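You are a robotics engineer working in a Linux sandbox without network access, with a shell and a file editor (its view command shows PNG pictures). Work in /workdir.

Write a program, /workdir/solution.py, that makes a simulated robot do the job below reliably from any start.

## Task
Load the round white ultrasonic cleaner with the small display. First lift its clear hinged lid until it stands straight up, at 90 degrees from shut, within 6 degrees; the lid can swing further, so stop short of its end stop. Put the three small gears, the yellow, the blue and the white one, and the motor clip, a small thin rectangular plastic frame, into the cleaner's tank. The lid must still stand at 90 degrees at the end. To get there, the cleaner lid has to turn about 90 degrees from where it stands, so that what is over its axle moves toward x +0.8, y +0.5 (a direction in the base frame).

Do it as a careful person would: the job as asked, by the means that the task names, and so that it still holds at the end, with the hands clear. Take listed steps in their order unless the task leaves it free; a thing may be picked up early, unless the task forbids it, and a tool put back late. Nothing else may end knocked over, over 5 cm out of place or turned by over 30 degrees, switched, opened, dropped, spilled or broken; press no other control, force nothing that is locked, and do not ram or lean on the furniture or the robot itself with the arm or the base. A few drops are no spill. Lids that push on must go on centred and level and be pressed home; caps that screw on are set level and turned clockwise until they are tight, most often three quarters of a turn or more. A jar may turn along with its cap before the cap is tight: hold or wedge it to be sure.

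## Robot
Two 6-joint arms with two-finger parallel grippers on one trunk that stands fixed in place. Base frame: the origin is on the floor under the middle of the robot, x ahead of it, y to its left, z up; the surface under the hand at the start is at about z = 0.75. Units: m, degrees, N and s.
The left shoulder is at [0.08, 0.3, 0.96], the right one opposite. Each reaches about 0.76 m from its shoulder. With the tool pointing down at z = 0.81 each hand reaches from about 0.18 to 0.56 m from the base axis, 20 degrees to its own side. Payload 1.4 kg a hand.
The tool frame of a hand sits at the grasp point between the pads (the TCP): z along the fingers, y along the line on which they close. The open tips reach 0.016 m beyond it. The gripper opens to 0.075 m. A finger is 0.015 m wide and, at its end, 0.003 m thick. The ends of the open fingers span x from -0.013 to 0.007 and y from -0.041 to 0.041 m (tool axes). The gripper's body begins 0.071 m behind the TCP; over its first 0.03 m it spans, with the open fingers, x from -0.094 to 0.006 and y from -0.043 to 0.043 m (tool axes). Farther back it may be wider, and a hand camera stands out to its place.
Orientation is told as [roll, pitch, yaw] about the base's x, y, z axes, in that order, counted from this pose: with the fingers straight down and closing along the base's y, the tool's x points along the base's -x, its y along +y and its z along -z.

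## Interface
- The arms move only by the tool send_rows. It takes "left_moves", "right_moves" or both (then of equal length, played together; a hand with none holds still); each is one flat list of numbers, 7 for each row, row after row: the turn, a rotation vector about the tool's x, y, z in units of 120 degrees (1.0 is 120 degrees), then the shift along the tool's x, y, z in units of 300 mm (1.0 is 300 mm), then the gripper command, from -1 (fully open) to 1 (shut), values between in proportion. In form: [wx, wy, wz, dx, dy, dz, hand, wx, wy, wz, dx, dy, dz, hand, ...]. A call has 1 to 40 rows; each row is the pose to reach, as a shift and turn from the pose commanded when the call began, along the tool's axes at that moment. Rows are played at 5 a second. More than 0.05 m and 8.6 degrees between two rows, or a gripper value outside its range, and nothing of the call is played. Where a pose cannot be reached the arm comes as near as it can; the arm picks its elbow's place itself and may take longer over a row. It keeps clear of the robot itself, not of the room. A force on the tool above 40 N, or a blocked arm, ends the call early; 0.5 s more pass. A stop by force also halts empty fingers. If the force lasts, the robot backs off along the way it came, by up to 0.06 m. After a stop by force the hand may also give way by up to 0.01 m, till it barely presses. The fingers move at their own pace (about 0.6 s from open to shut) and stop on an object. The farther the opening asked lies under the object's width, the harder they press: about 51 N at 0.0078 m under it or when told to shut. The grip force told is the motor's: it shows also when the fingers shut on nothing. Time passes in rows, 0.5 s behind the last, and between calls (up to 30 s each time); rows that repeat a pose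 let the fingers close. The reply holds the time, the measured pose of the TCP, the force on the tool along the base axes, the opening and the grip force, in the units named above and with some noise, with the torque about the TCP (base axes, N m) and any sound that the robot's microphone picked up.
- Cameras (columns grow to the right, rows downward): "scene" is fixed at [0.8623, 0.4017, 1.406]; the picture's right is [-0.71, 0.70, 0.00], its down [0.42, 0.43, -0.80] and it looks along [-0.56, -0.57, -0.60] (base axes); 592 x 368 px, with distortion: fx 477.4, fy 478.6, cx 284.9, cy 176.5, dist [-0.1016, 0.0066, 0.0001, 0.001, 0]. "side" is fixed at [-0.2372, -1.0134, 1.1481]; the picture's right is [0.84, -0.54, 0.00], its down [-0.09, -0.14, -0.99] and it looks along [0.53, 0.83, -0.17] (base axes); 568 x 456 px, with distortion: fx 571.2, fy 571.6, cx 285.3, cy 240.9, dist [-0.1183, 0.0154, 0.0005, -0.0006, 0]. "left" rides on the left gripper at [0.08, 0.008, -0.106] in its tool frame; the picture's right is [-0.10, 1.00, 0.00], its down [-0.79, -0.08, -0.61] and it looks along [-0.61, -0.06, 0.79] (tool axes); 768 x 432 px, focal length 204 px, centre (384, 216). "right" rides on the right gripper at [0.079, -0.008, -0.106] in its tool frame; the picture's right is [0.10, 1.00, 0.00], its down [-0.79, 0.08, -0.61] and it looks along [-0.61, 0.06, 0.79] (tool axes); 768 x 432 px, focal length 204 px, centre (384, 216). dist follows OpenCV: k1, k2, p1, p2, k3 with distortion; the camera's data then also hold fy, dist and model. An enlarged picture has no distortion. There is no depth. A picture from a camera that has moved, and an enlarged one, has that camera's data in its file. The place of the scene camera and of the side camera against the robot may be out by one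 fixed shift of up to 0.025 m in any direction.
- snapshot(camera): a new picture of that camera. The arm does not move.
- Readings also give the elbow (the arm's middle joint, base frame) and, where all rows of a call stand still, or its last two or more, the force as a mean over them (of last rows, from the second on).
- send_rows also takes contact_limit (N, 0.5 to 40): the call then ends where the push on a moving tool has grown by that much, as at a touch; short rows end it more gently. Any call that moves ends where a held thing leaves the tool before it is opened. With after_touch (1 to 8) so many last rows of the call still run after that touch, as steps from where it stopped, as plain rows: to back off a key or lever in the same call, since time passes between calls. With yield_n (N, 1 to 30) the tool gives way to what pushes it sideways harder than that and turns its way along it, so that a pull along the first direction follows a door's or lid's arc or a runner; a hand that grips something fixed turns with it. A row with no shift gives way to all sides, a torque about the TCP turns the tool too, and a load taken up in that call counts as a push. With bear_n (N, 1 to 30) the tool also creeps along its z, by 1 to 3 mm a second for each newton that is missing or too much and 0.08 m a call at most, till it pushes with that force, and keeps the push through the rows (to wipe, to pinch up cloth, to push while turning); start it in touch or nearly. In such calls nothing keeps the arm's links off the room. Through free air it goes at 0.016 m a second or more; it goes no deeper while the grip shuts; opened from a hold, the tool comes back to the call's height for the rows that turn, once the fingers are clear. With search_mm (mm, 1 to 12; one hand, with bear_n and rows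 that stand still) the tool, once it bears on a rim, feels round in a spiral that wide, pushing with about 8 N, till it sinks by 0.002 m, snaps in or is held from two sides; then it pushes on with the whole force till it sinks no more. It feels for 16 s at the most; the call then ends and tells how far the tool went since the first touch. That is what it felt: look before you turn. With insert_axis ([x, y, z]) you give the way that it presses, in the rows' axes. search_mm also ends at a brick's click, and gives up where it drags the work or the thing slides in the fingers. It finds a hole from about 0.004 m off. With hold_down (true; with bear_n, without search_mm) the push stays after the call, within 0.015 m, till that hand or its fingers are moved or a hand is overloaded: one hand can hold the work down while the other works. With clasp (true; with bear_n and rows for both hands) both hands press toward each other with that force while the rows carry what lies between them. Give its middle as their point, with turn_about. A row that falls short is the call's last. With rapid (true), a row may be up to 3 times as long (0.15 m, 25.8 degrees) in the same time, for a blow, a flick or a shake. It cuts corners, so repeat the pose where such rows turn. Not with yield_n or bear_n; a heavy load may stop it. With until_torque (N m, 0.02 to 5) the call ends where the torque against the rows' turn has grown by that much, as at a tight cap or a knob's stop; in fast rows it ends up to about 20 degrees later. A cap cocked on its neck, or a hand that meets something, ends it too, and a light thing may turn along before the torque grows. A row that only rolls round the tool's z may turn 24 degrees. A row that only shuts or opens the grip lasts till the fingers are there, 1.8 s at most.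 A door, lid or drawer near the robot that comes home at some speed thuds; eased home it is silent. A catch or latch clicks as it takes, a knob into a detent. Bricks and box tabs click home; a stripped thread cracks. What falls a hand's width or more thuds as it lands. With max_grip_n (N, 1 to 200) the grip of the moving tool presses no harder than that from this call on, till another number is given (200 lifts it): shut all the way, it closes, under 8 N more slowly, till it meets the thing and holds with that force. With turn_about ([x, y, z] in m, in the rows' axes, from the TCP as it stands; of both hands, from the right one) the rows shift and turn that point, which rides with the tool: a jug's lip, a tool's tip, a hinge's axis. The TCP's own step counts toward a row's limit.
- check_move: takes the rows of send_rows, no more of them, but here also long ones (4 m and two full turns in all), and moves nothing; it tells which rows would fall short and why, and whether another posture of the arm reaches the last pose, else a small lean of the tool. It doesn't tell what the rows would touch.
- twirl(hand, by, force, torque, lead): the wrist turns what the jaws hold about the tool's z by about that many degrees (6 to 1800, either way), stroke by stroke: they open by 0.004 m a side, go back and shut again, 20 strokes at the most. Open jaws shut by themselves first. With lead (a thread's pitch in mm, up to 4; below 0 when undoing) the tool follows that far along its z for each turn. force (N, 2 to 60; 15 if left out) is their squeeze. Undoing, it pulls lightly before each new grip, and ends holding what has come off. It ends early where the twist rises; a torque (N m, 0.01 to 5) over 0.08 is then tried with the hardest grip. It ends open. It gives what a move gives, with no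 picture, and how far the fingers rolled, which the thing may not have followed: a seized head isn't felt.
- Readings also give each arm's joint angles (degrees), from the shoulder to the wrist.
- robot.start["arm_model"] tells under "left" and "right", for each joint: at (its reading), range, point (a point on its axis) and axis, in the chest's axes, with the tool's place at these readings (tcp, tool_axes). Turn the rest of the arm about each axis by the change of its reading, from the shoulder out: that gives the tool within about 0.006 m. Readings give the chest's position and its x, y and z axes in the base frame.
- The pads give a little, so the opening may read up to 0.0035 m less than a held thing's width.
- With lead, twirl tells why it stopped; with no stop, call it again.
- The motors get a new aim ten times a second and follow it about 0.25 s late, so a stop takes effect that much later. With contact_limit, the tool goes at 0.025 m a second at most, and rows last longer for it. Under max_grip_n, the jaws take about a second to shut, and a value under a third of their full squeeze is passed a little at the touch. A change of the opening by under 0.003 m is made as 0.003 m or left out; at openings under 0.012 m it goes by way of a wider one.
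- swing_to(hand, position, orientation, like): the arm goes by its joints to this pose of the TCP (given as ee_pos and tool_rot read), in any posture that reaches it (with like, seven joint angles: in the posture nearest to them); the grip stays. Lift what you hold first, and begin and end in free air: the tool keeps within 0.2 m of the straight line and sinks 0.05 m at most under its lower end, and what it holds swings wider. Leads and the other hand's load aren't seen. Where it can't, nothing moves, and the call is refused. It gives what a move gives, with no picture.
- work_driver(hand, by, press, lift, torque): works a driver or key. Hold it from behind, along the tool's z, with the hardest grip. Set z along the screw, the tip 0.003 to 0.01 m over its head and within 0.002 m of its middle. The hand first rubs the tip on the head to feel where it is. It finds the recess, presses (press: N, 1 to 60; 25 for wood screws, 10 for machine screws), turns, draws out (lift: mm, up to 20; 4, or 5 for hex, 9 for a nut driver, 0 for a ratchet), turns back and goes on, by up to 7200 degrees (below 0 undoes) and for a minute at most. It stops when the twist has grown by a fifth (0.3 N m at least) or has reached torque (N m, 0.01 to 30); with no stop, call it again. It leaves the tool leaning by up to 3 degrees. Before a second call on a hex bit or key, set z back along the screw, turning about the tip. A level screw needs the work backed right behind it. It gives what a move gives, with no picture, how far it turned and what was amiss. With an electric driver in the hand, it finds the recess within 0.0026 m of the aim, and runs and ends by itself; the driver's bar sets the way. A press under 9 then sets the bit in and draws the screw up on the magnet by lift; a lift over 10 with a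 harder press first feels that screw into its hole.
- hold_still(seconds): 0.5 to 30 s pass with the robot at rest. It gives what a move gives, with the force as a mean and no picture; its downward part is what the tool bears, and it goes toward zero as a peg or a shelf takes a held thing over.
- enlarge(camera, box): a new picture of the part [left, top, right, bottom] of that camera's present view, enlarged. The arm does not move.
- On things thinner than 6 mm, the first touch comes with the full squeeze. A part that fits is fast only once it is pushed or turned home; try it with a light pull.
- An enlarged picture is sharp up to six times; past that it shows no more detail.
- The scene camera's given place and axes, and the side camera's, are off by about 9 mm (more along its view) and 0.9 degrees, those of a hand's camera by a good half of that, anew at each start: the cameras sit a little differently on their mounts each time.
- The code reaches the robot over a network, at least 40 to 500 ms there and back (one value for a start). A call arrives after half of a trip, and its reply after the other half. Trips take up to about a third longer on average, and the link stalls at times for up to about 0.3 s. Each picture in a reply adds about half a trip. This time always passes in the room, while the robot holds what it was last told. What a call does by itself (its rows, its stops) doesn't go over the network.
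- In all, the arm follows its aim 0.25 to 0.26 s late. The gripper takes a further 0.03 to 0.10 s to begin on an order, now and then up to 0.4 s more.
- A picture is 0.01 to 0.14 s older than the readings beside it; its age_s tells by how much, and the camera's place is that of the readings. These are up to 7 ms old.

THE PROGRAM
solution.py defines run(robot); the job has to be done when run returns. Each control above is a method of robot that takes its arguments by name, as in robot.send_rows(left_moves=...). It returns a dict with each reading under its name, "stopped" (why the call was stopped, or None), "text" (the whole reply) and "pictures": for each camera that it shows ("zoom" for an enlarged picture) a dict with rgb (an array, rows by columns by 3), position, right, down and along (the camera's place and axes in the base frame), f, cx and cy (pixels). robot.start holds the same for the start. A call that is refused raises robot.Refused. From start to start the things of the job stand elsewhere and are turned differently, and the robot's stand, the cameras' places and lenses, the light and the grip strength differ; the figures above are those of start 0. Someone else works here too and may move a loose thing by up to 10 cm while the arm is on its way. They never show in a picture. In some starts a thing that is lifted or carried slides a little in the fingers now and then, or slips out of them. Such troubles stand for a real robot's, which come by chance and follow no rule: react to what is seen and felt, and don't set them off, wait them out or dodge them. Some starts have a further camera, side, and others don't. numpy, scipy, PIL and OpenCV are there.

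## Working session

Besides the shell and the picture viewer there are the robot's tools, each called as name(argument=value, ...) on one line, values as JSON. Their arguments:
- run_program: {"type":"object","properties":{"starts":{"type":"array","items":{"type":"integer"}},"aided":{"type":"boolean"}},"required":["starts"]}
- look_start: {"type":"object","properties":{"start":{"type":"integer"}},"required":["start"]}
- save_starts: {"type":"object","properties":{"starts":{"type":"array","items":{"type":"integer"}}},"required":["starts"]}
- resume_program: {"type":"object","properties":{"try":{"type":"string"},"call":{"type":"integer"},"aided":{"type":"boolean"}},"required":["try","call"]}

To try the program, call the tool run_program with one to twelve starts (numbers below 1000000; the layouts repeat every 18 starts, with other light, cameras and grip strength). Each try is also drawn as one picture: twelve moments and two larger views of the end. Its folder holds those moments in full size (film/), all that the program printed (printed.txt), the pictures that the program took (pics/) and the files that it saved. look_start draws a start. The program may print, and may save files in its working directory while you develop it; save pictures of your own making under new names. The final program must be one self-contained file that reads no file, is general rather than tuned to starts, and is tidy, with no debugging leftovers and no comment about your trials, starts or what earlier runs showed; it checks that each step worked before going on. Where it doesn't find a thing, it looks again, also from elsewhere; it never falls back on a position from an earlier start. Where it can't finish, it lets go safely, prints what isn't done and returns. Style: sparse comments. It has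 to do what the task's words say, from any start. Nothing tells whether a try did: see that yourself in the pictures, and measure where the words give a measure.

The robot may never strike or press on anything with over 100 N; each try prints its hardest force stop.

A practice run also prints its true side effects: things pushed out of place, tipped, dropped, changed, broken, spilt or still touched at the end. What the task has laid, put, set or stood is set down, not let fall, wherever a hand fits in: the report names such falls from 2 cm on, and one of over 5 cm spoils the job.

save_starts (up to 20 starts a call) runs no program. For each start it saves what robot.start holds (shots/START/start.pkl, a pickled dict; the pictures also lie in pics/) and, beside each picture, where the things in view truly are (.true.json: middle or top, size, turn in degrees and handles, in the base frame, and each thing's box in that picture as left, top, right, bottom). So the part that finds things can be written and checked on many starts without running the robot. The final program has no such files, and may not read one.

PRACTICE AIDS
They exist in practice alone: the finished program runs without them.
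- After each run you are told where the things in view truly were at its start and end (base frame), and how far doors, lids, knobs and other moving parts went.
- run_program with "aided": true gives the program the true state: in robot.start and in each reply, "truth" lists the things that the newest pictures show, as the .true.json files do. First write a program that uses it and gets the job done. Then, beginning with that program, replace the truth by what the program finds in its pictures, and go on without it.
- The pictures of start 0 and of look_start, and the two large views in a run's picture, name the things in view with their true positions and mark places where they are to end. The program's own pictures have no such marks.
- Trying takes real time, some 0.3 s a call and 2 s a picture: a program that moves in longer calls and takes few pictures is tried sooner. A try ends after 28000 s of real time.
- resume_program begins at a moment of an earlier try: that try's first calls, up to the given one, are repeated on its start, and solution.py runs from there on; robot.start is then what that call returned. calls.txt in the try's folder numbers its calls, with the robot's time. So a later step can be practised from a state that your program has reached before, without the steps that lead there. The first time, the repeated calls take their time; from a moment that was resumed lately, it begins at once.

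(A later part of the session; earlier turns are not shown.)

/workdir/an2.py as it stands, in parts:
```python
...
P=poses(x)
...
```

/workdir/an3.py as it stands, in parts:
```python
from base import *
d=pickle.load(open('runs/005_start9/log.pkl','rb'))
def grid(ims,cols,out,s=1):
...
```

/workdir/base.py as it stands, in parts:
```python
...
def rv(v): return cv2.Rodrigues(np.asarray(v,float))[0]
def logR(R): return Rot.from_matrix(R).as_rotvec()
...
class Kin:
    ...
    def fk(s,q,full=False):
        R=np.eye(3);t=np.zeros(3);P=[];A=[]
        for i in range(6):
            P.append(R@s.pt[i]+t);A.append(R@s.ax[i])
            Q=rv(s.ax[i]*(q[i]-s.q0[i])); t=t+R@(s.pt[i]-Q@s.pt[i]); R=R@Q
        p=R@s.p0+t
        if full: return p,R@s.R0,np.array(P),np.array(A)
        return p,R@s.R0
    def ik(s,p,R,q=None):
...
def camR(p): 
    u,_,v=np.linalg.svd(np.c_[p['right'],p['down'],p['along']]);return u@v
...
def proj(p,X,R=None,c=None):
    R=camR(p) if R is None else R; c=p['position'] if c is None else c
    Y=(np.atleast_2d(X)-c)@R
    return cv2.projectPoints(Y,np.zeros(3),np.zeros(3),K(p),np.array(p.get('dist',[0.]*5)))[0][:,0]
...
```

View /workdir/v/m.png

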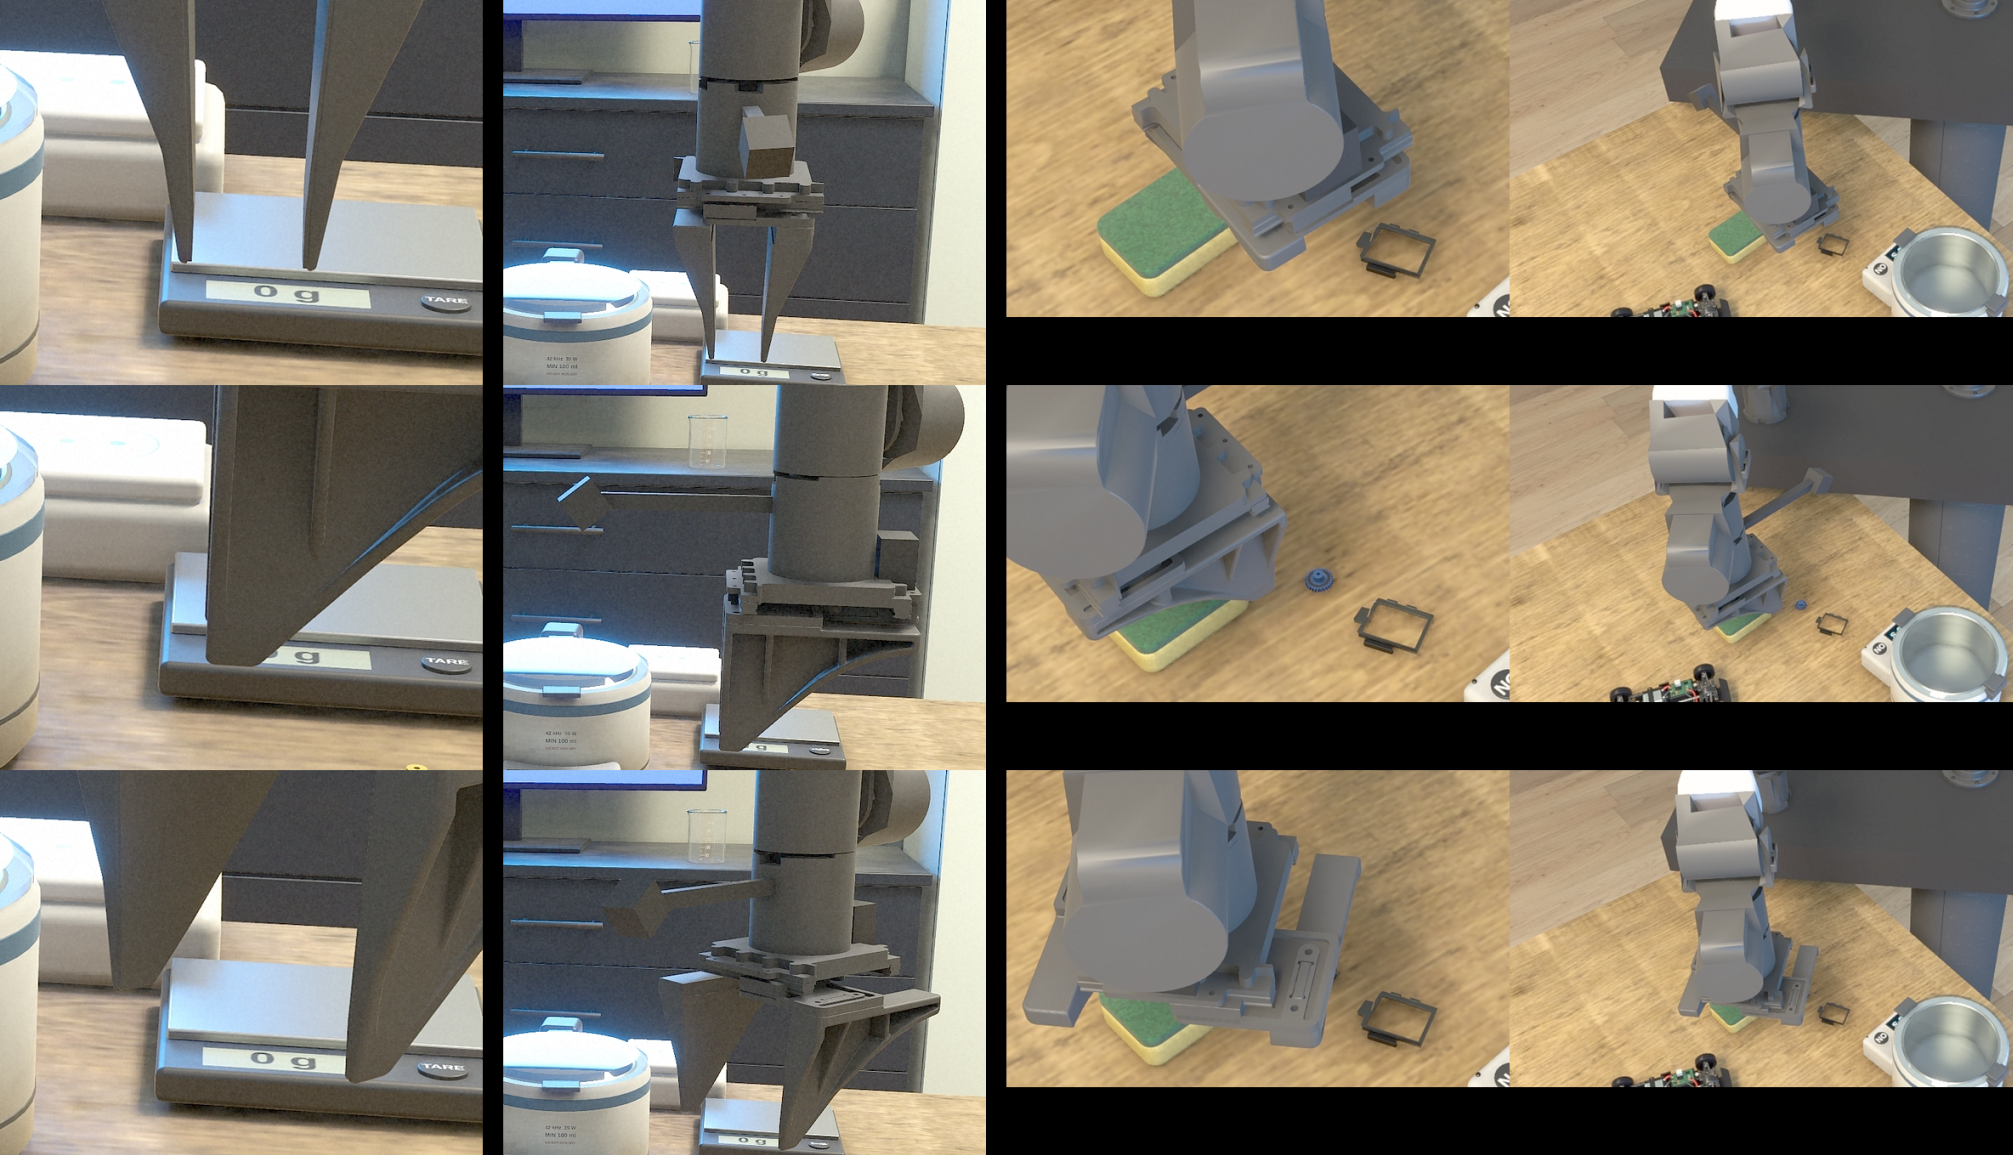

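View /workdir/v/m2.png

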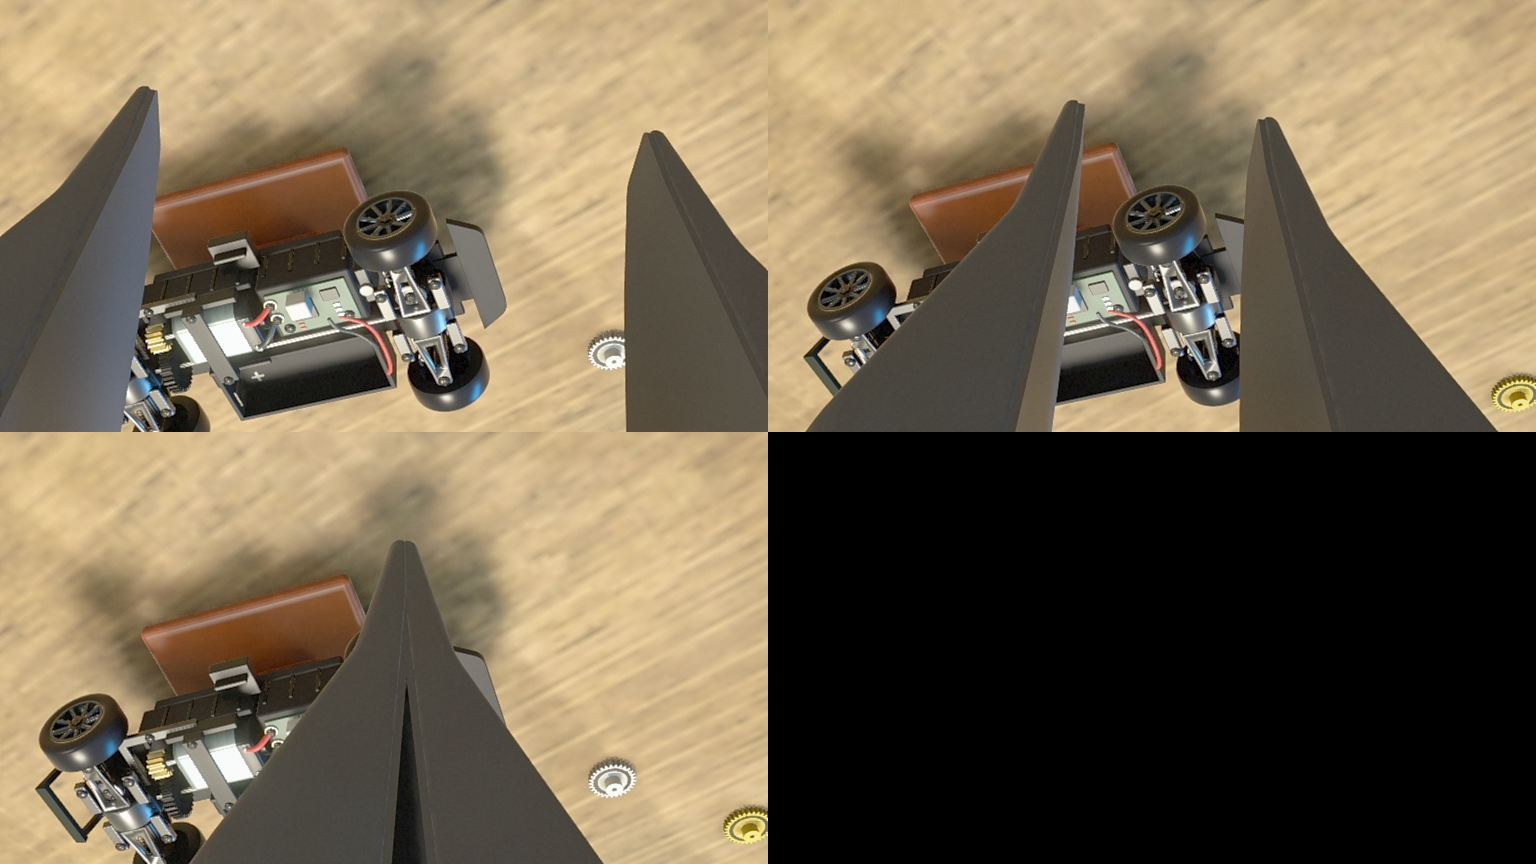

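View /workdir/v/m3.png

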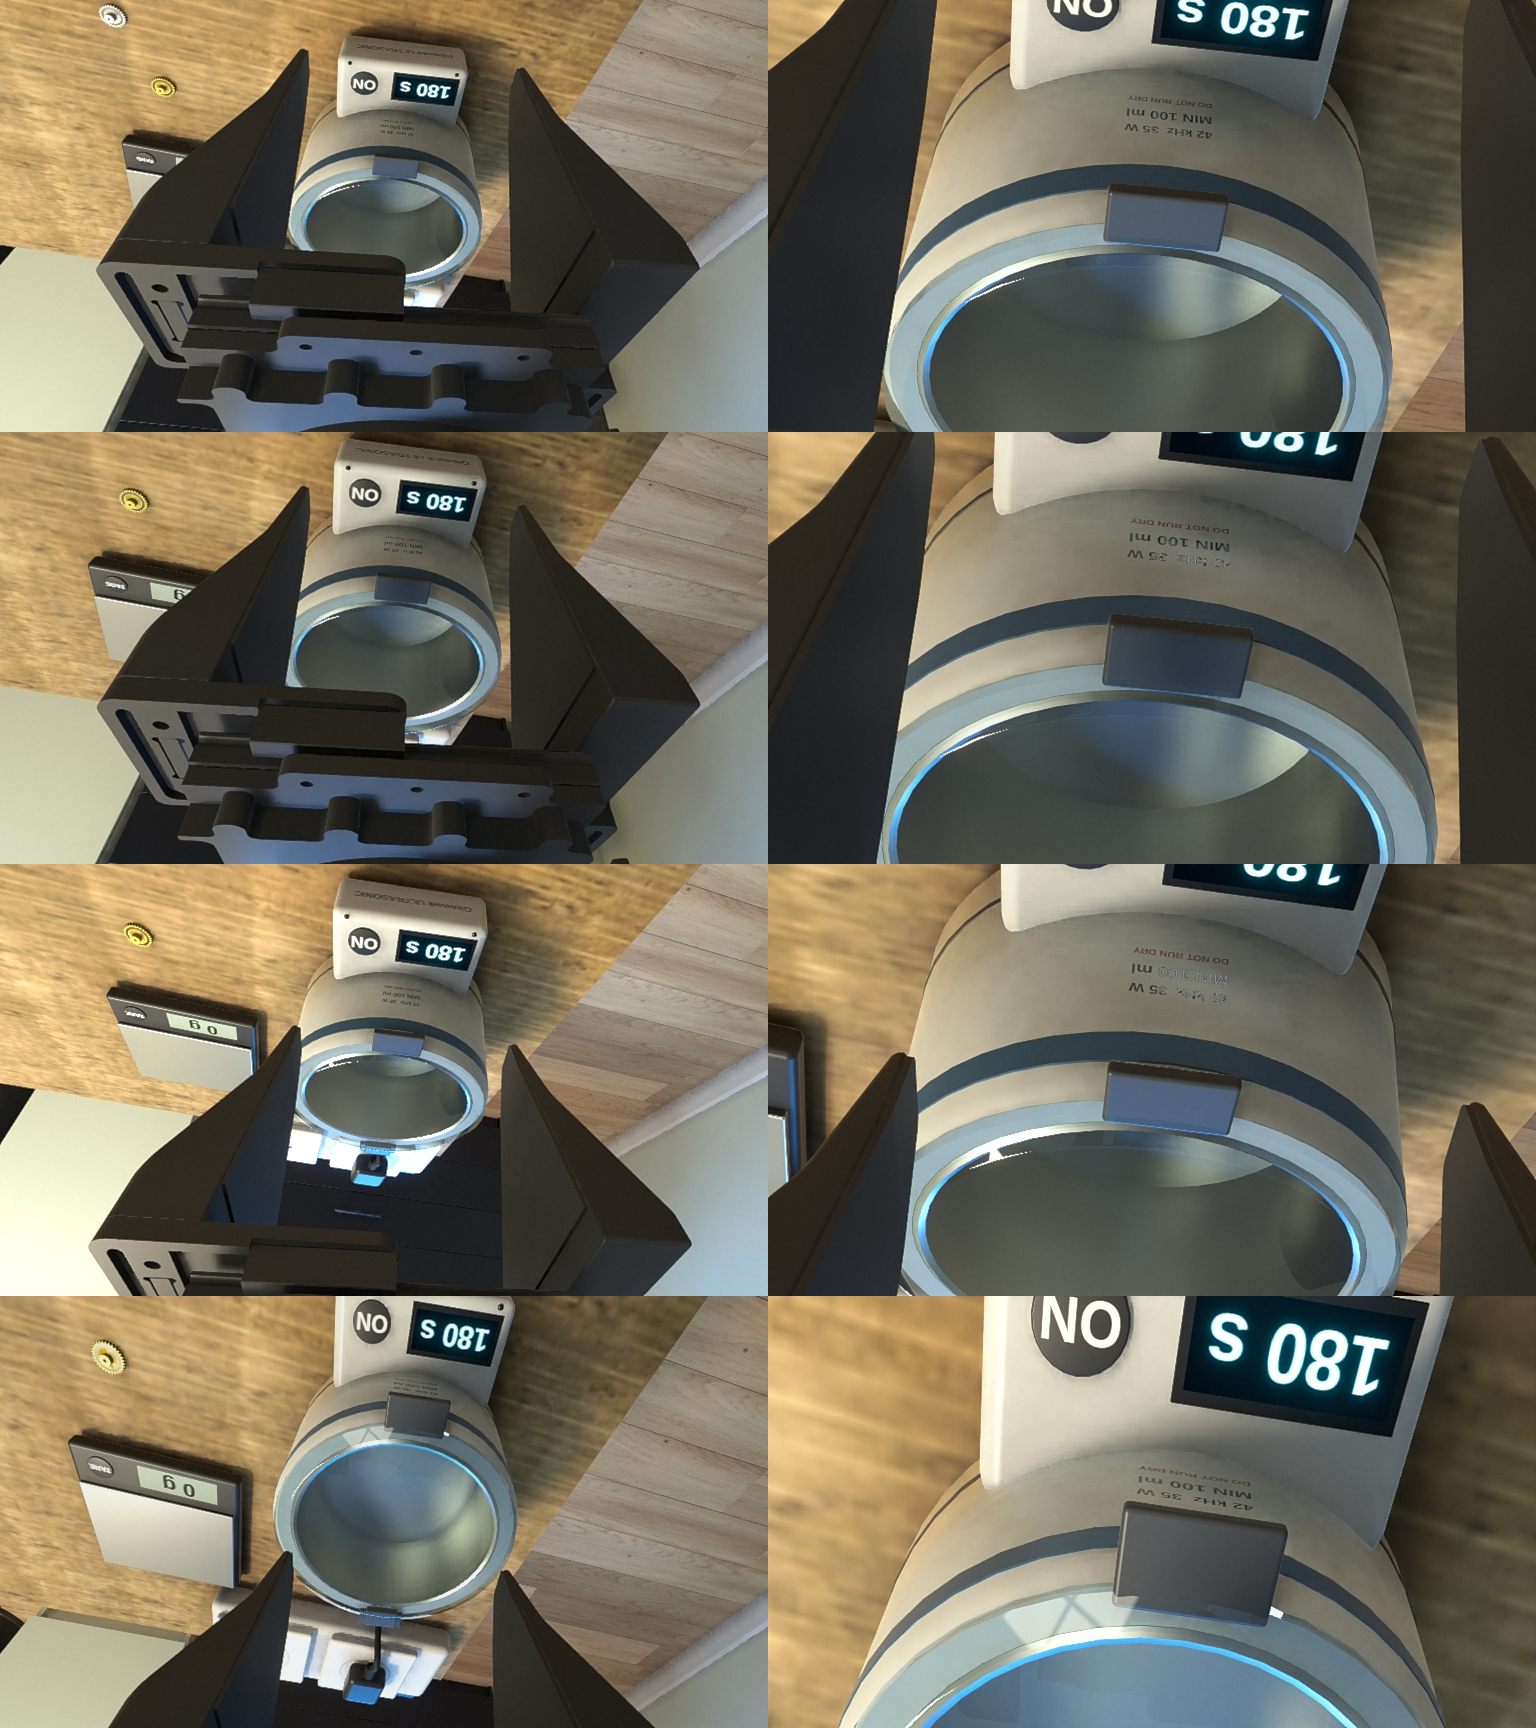

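```bash
cd /workdir; cat > an4.py <<'E'
from base import *
d=pickle.load(open('runs/005_start9/log.pkl','rb'))
gam=lambda i:(255*(i/255.)**0.55).astype(np.uint8)
out=[]
for k,ax,lo,s in((4,0,-.11,1),(5,0,-.11,1),(0,1,-.06,1),(1,1,-.06,1)):
    z,p,R=d['gz'][k]
    res=.00025 if k in(1,5) else .0001
    if k==5: xs=np.arange(-.12,.13,res);zs=np.arange(-.2,.04,res)
    if k==1: xs=np.arange(-.07,.07,res);zs=np.arange(-.2,.04,res)
    if k==4: xs=np.arange(-.07,.03,res);zs=np.arange(-.06,.036,res)
    if k==0: xs=np.arange(-.04,.04,res);zs=np.arange(-.06,.036,res)
    X,Z=np.meshgrid(xs,zs);P=p+X[...,None]*R[:,ax]+Z[...,None]*R[:,2]
    u=proj(z,P.reshape(-1,3)).reshape(*X.shape,2).astype(np.float32)
    im=gam(cv2.remap(z['rgb'],u[...,0],u[...,1],cv2.INTER_CUBIC)).copy()
    for v in np.arange(-.2,.14,.01):
        i=int(round((v-xs[0])/res));j=int(round((v-zs[0])/res))
        if 0<=i<len(xs): im[::3,i]=(255,0,0); cv2.putText(im,str(round(v*100)),(i+1,12),0,.4,(255,255,0))
        if 0<=j<len(zs): im[j,::3]=(255,0,0); cv2.putText(im,str(round(v*100)),(1,j-1),0,.4,(255,255,0))
    out.append(im[:960])
cv2.imwrite('v/m.png',np.hstack([out[0],out[1]])[...,::-1]);cv2.imwrite('v/m2.png',np.hstack([out[2],out[3]])[...,::-1])
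E
python3 an4.py; python3 an2.py runs/005_start9 | tail -16
```

```text
10 [117, 130, 116, 109, 98, 106, 147, 128, 304, 438]
med 0.13192251769957863
[-0.2 26.8 93.3 59.8 89.6 -0.2] rot [-0.4 -0.3  0.8] intool [ 0.4 -0.3 -0.8] cam [-4.4  3.4  1.3] tcp [-3.9  3.7  1.7]
[-0.1 26.8 93.2 59.8 89.8 -0.2] rot [-0.4 -0.3  0.7] intool [ 0.4 -0.3 -0.7] cam [-4.4  3.   1.4] tcp [-3.8  3.3  1.9]
[-0.1 27.  92.6 60.3 89.9 -0.1] rot [-0.4 -0.4  0.7] intool [ 0.4 -0.4 -0.7] cam [-4.5  3.   1.2] tcp [-3.9  3.2  1.7]
[-0.1 27.  92.6 60.3 89.9 -0.1] rot [-0.4 -0.4  0.7] intool [ 0.4 -0.4 -0.7] cam [-4.7  3.2  1.3] tcp [-4.1  3.5  1.7]
[ 15.7  32.6  87.1  60.1  90.  -27.3] rot [-0.5 -0.5  0.7] intool [ 0.7 -0.1 -0.7] cam [0.2 0.2 1.7] tcp [0.5 0.  1.7]
[ 7.1 30.9 91.4 58.3 90.  53.3] rot [-0.6  0.1  1. ] intool [ 0.5 -0.3 -1. ] cam [-6.   5.4  1.4] tcp [-5.4  5.3  1.8]
[10.9 33.8 85.4 60.7 90.  12.9] rot [-0.7 -0.3  0.7] intool [ 0.7 -0.3 -0.7] cam [-3.4  0.9  1.5] tcp [-2.9  0.6  1.8]
[ 31.3  26.6  90.7  62.8  89.9 -21.6] rot [-0.7 -0.7  0.8] intool [ 1.   0.1 -0.8] cam [4.  0.7 0.4] tcp [4.4 0.  0.1]
[ 33.2  35.1  83.1  61.8  89.9 -20. ] rot [-0.8 -0.6  0.7] intool [ 1.   0.3 -0.7] cam [ 4.5 -1.5  1.2] tcp [ 4.7 -2.4  0.7]
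[ 30.4  17.5 103.   41.5  82.8 -21.4] rot [-1.3 -1.   0.7] intool [ 1.3  0.5 -1.2] cam [ 2.3 -1.6  0. ] tcp [ 2.4 -2.5 -1. ]
[ 35.3  42.5  58.2  69.   86.5 -17.8] rot [-1.1 -0.8  0.7] intool [ 1.2  0.4 -0.9] cam [ 3.6 -4.  -1.2] tcp [ 3.9 -5.2 -2.1]
[ 36.5  51.2  36.7  72.3  84.9 -15.8] rot [-0.1 -0.6  0.9] intool [ 0.2 -0.3 -1. ] cam [  6.6 -14.3  -4.1] tcp [  5.8 -13.4  -3.6]
[ 36.6  30.9  84.3  65.6  89.7 -56.1] rot [-0.5 -0.6  0.7] intool [ 0.6  0.5 -0.7] cam [6.6 1.  0.2] tcp [ 6.7 -0.  -0.5]
[27.1 32.8 90.8 57.  90.1 23.5] rot [-1.  -0.4  1. ] intool [ 1.1 -0.3 -1. ] cam [-0.4  0.3  0.6] tcp [ 0.1 -0.2  0.9]
```

View /workdir/v/m.png

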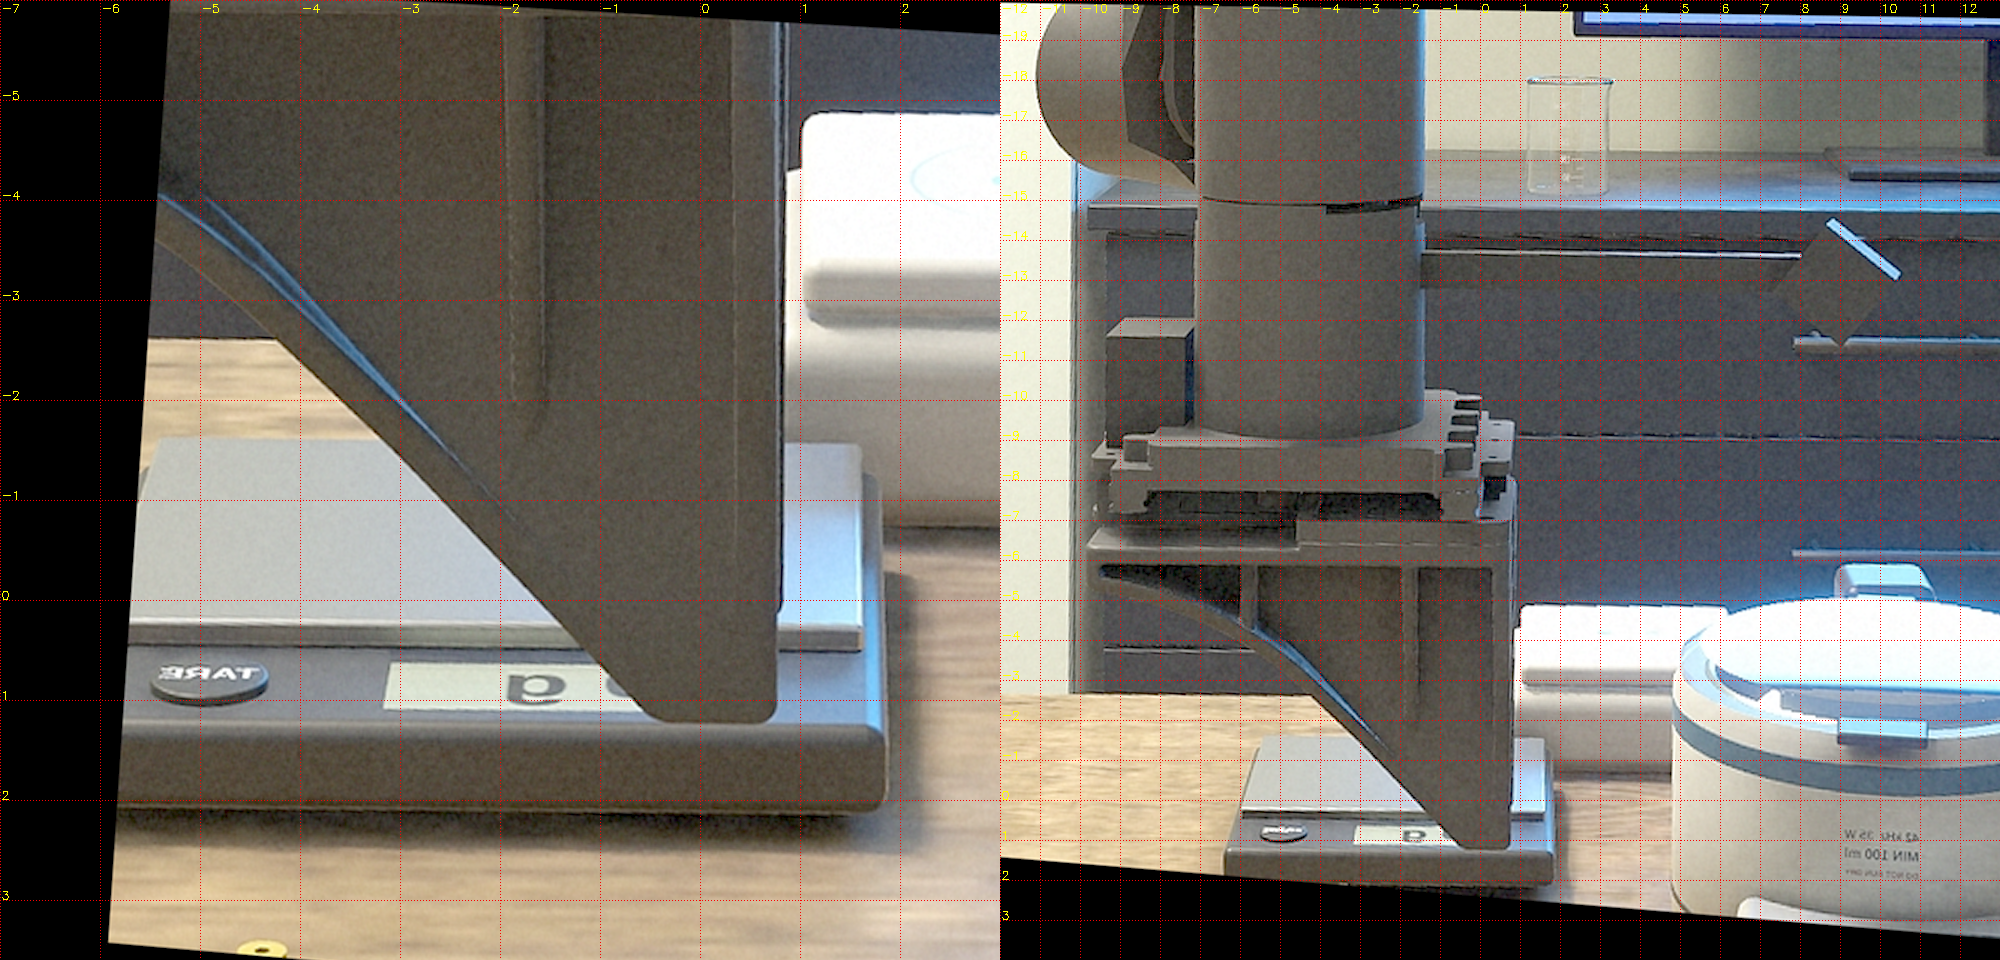

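View /workdir/v/m2.png

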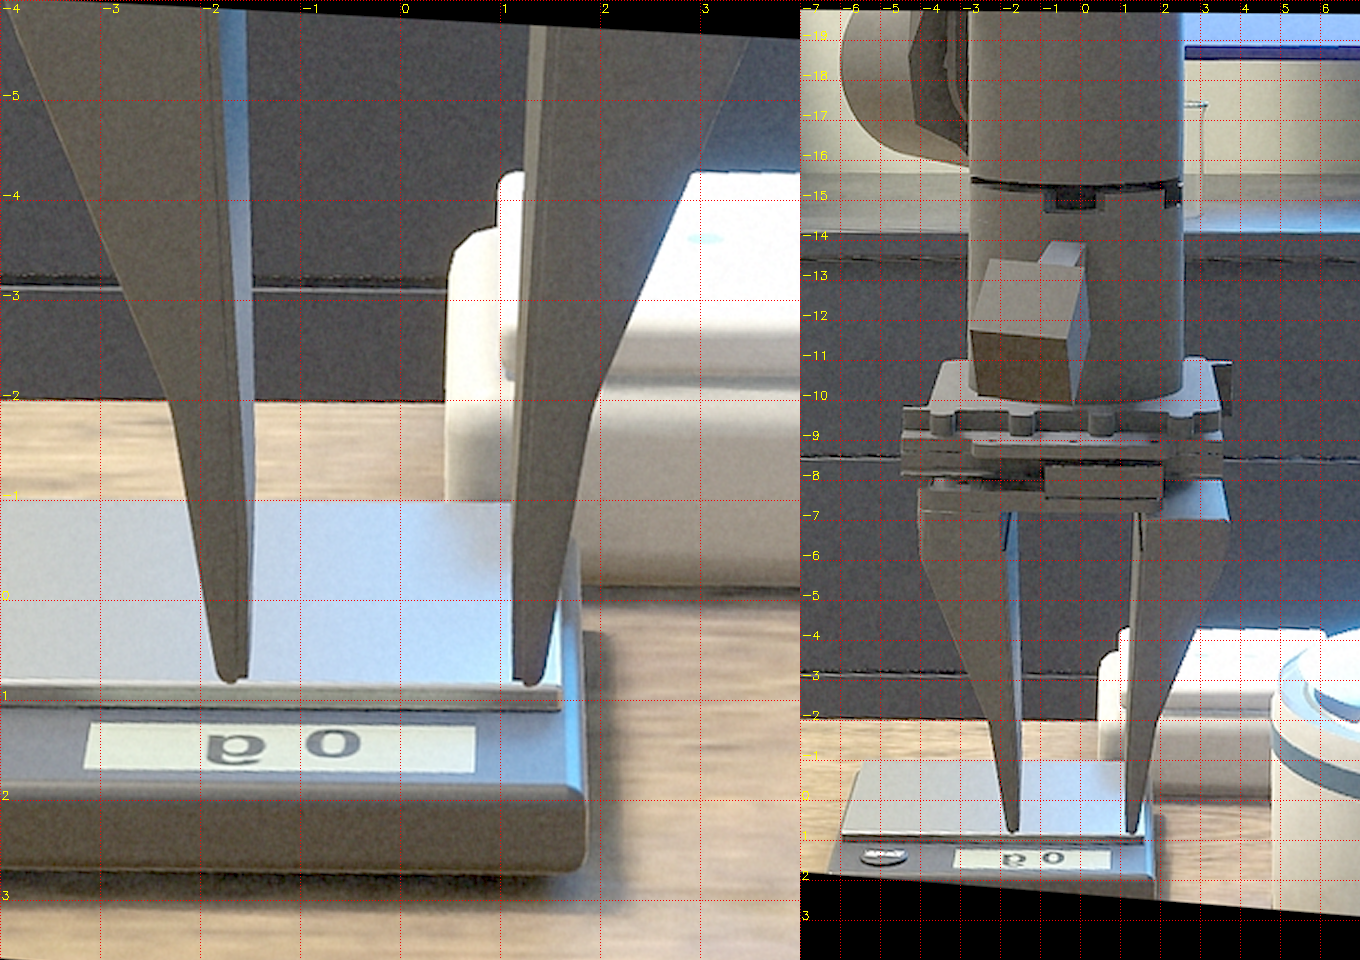

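```bash
cd /workdir; cat > an5.py <<'E'
from base import *
import sys
from scipy.optimize import least_squares
np.set_printoptions(precision=2,suppress=True,linewidth=200)
for run in sys.argv[1:]:
    d=pickle.load(open(run+'/log.pkl','rb'));log=d['log'];P=pickle.load(open(run+'/ba.pkl','rb'))
    kin=Kin(d['start']['arm_model']['right'],np.array(d['start']['chest position']))
    print('fk err',np.array([(kin.fk(l['q'])[0]-l['pose'][0])*1000 for l in log]).std(0))
    print('mount',np.array([l['pose'][1].T@(l['pic']['position']-l['pose'][0]) for l in log]).mean(0)*1000)
    sg=np.zeros(6);S=[]
    for i,l in enumerate(log):
        if i: 
            dq=l['q']-log[i-1]['q']; sg=np.clip(sg+dq/np.radians(.3),-1,1)
        S.append(sg.copy())
    idx=[i for i in range(len(log)) if not('004' in run and i in(19,))]
    for use in ('off','off+sag','off+sag+bl'):
      def f(x,show=False):
        r=[]
        for i in idx:
            l=log[i];R,c=P[i]
            p,Rt,Pj,A=kin.fk(l['q'],True)
            dq=x[:6].copy()
            if 'sag' in use:
                for j in(1,2,3): dq[j]+=x[18+j-1]*(np.cross(A[j],Pj[5]-Pj[j])[2])
            if 'bl' in use: dq+=x[21:27]*S[i]
            p2,R2=kin.fk(l['q']+dq)
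            dR=R2@Rt.T; pt=l['pose'][0]+p2-p; Rtt=dR@l['pose'][1]
            cm=l['pose'][1].T@(l['pic']['position']-l['pose'][0])+x[6:9]; Rm=l['pose'][1].T@camR(l['pic'])@rv(x[9:12])
            B=rv(x[15:18]);o=np.array([.06,-.3,.92])
            cc=B@(pt+Rtt@cm-o)+o+x[12:15]; RR=B@Rtt@Rm
            cs=np.array([.4,-.2,.75]); c=cs+(c-cs)*(1+x[27])
            r.append(np.r_[(cc-c)/.0005,logR(RR@R.T)/.002])
        if show: return np.array(r)
        return np.r_[np.ravel(r),x/np.r_[[.03]*6,[.005]*3,[.01]*3,[.01,.01,.003],[.003]*3,[.05]*3,[.005]*6,.02]]
      s=least_squares(f,np.zeros(28),loss='soft_l1');r=f(s.x,True)
      print(use,'res mm',r[:,:3].std(0)*.5,'deg',np.degrees(r[:,3:].std(0)*.002))
    x=s.x;print('off',np.degrees(x[:6]),'cam',x[6:9]*1000,np.degrees(x[9:12]),'base',x[12:15]*1000,np.degrees(x[15:18]),'sag',np.degrees(x[18:21]),'bl',np.degrees(x[21:27]),x[27]*100)
E
python3 an5.py runs/004_start0 runs/004_start18 runs/005_start9
```

```text
fk err [0.17 0.22 0.29]
mount [  79.8    -7.58 -106.13]
off res mm [0.36 0.7  0.28] deg [0.06 0.15 0.14]
off+sag res mm [0.34 0.69 0.23] deg [0.05 0.08 0.14]
off+sag+bl res mm [0.23 0.13 0.18] deg [0.05 0.07 0.03]
off [ 0.34  0.66 -0.69 -0.49  1.83  0.1 ] cam [ 4.72  5.67 -5.  ] [ 0.07  0.04 -0.1 ] base [ 3.26 -5.44 -1.66] [ 0.02 -0.81  0.  ] sag [-0.7  -0.73 -3.64] bl [-0.14 -0.03 -0.   -0.02 -0.01 -0.02] 0.609528049143062
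fk err [0.22 0.21 0.25]
mount [  79.52   -8.21 -106.18]
off res mm [0.26 0.71 0.3 ] deg [0.06 0.15 0.14]
off+sag res mm [0.25 0.69 0.25] deg [0.05 0.07 0.14]
off+sag+bl res mm [0.14 0.14 0.17] deg [0.05 0.06 0.03]
off [ 0.03  0.66 -0.75 -0.42  1.87 -0.16] cam [ 4.26 -5.78  0.68] [-0.36 -0.14 -0.  ] base [ 0.26  7.01 -1.28] [-0.01 -0.68 -0.  ] sag [-0.64 -0.53 -4.31] bl [-0.14 -0.03 -0.01 -0.03  0.02 -0.03] -0.9885309000233705
fk err [0.15 0.17 0.2 ]
mount [  79.81   -7.94 -106.16]
off res mm [1.01 2.38 0.34] deg [0.31 0.16 0.13]
off+sag res mm [0.96 2.43 0.31] deg [0.36 0.09 0.14]
off+sag+bl res mm [0.88 2.23 0.28] deg [0.34 0.09 0.11]
off [-1.15  0.14 -0.06 -0.02 -0.08 -1.88] cam [ 4.67 -2.1  -7.42] [-0.16 -0.26 -0.35] base [-0.94 12.34 -1.29] [-0.12 -1.09 -0.01] sag [-2.33 -0.41 -3.05] bl [-0.12 -0.03  0.   -0.03  0.05 -0.04] 2.252398995592272
```

```bash
cd /workdir; cat > an6.py <<'E'
from base import *
np.set_printoptions(precision=2,suppress=True,linewidth=200)
for run,n in (('runs/004_start0',15),('runs/004_start18',15),('runs/005_start9',14)):
    d=pickle.load(open(run+'/log.pkl','rb'));log=d['log']
    kin=Kin(d['start']['arm_model']['right'],np.array(d['start']['chest position']))
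    for i,l in enumerate(log[:n]):
        if i==0: continue
        qc,_=kin.ik(*l['cmd'],l['q']); qr,_=kin.ik(*l['pose'],l['q'])
        print(np.degrees(l['q']-log[i-1]['q']).round(1),np.degrees(qc-l['q']))
    print()
E
python3 an6.py
```

```text
[ 7.6  0.  -4.   3.5 -0.2  7.4] [ 0.12  0.45 -0.34  0.39 -0.2   0.23]
[ 7.2  1.8 -2.9  1.1 -0.2  7.3] [ 0.1   0.76 -0.62  0.35  0.    0.1 ]
[ -1.2  11.7 -18.9   7.2   0.1  -1.1] [-0.32  0.84 -0.68  0.33 -0.1  -0.42]
[-0.2  2.3  7.3 -9.9  0.  -0.1] [-0.12  0.62 -0.03  0.2  -0.1  -0.32]
[ 0.1  3.8  5.2 -8.9  0.   0. ] [-0.22  0.71 -0.16  0.14 -0.1  -0.32]
[ 1.2 -8.1 17.1 -7.9 -0.1  1.2] [ 0.2  -0.92  0.17  0.35  0.    0.1 ]
[ 0.  -5.4 -3.4  9.2  0.   0. ] [ 0.2  -0.39 -1.    0.58 -0.    0.1 ]
[  4.4  -1.5  -2.7   4.1   0.  -35.1] [ 0.16 -0.72 -0.22  0.24  0.01 -0.44]
[  3.3  -3.8   5.4  -1.5   0.  -36.9] [ 0.32 -0.9   0.47 -0.38  0.   -0.08]
[-2.8  2.8 -5.7  1.8  0.1 36.2] [-0.34  0.29  0.07 -0.06 -0.1   0.26]
[-4.5  0.6 -0.5  0.   0.  35.5] [-0.2   0.06 -0.    0.14 -0.1   0.4 ]
[-3.6 -2.7  5.  -1.5  0.  36.4] [-0.34 -0.66  0.26 -0.2  -0.1   0.26]
[-1.8 -6.   8.7 -2.9 -0.1 38.4] [-0.15 -0.43  0.04 -0.01 -0.    0.25]
[  5.    7.9 -13.    4.2   0.1 -74.1] [ 0.2   0.85 -0.68  0.33 -0.1  -0.3 ]

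[ 7.7  0.  -3.4  3.4 -0.3  7.6] [ 0.02  0.48 -0.99  0.5  -0.1   0.02]
[ 7.1  2.  -3.5  1.1 -0.1  7. ] [ 0.09  0.6  -0.69  0.48  0.    0.2 ]
[ -1.4  11.5 -18.8   7.2   0.   -1.2] [-0.13  0.9  -0.87  0.46  0.   -0.22]
[ 0.   2.1  7.3 -9.6  0.   0. ] [-0.13  0.87 -0.2   0.03  0.   -0.22]
[ 0.1  4.1  4.7 -8.8  0.   0. ] [-0.23  0.65  0.16 -0.11  0.   -0.22]
[ 1.2 -8.3 17.1 -7.8  0.   1.2] [ 0.19 -0.78  0.49 -0.01  0.    0.19]
[ 0.  -5.2 -3.3  9.   0.   0. ] [ 0.19 -0.44 -0.77  0.41 -0.    0.2 ]
[  4.2  -1.5  -2.4   4.    0.  -35.2] [ 0.35 -0.78 -0.28  0.16  0.   -0.25]
[  3.5  -4.    5.6  -1.8   0.  -36.7] [ 0.31 -0.76  0.22 -0.16  0.   -0.09]
[-3.   2.6 -5.3  1.7  0.  36.2] [-0.15  0.63 -0.58  0.25  0.    0.25]
[-4.2  0.9 -1.1  0.3  0.  35.5] [-0.31  0.1  -0.06  0.16  0.    0.39]
[-3.9 -2.6  4.8 -1.4 -0.1 36.4] [-0.15 -0.72  0.4  -0.28  0.1   0.26]
[-1.5 -6.   8.7 -3.   0.1 38.5] [-0.26 -0.49  0.18  0.01  0.    0.15]
[  4.8   7.9 -12.8   4.1   0.  -74.2] [ 0.29  0.79 -0.75  0.45  0.   -0.3 ]

[ 0.1  0.  -0.1  0.   0.2  0. ] [ 0.12  0.59 -0.94  0.54  0.2   0.22]
[ 0.   0.2 -0.6  0.5  0.1  0.1] [ 0.12  0.39 -0.35  0.05  0.1   0.12]
[0. 0. 0. 0. 0. 0.] [ 0.12  0.39 -0.35  0.05  0.1   0.12]
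[ 15.8   5.6  -5.5  -0.2   0.1 -27.2] [ 0.02  0.71 -0.47 -0.04 -0.   -0.43]
[-8.6 -1.7  4.3 -1.8  0.  80.6] [-0.06 -0.57 -0.08  0.05 -0.    0.29]
[  3.8   2.9  -6.    2.4   0.  -40.4] [ 0.16  0.49 -0.34 -0.04 -0.   -0.29]
[ 20.4  -7.2   5.3   2.1  -0.1 -34.5] [ 0.05 -0.67  0.21  0.36  0.1  -0.18]
[ 1.9  8.5 -7.6 -1.   0.   1.6] [ 0.18  0.7  -0.5  -0.2   0.1   0.25]
[ -2.8 -17.6  19.9 -20.3  -7.1  -1.4] [-0.19 -0.44  0.01 -0.1  -0.45 -0.27]
[  4.9  25.  -44.8  27.5   3.7   3.6] [ 0.18  1.09 -1.04  0.7   0.48  0.4 ]
[  1.2   8.7 -21.5   3.3  -1.6   2. ] [ 0.03  0.68 -0.53  0.41 -0.51  0.16]
[  0.1 -20.3  47.6  -6.7   4.8 -40.3] [ 0.09 -0.81  0.35 -0.34  0.3  -0.33]
[-9.5  1.9  6.5 -8.6  0.4 79.6] [-0.02 -0.63  0.02  0.01 -0.1   0.45]
```

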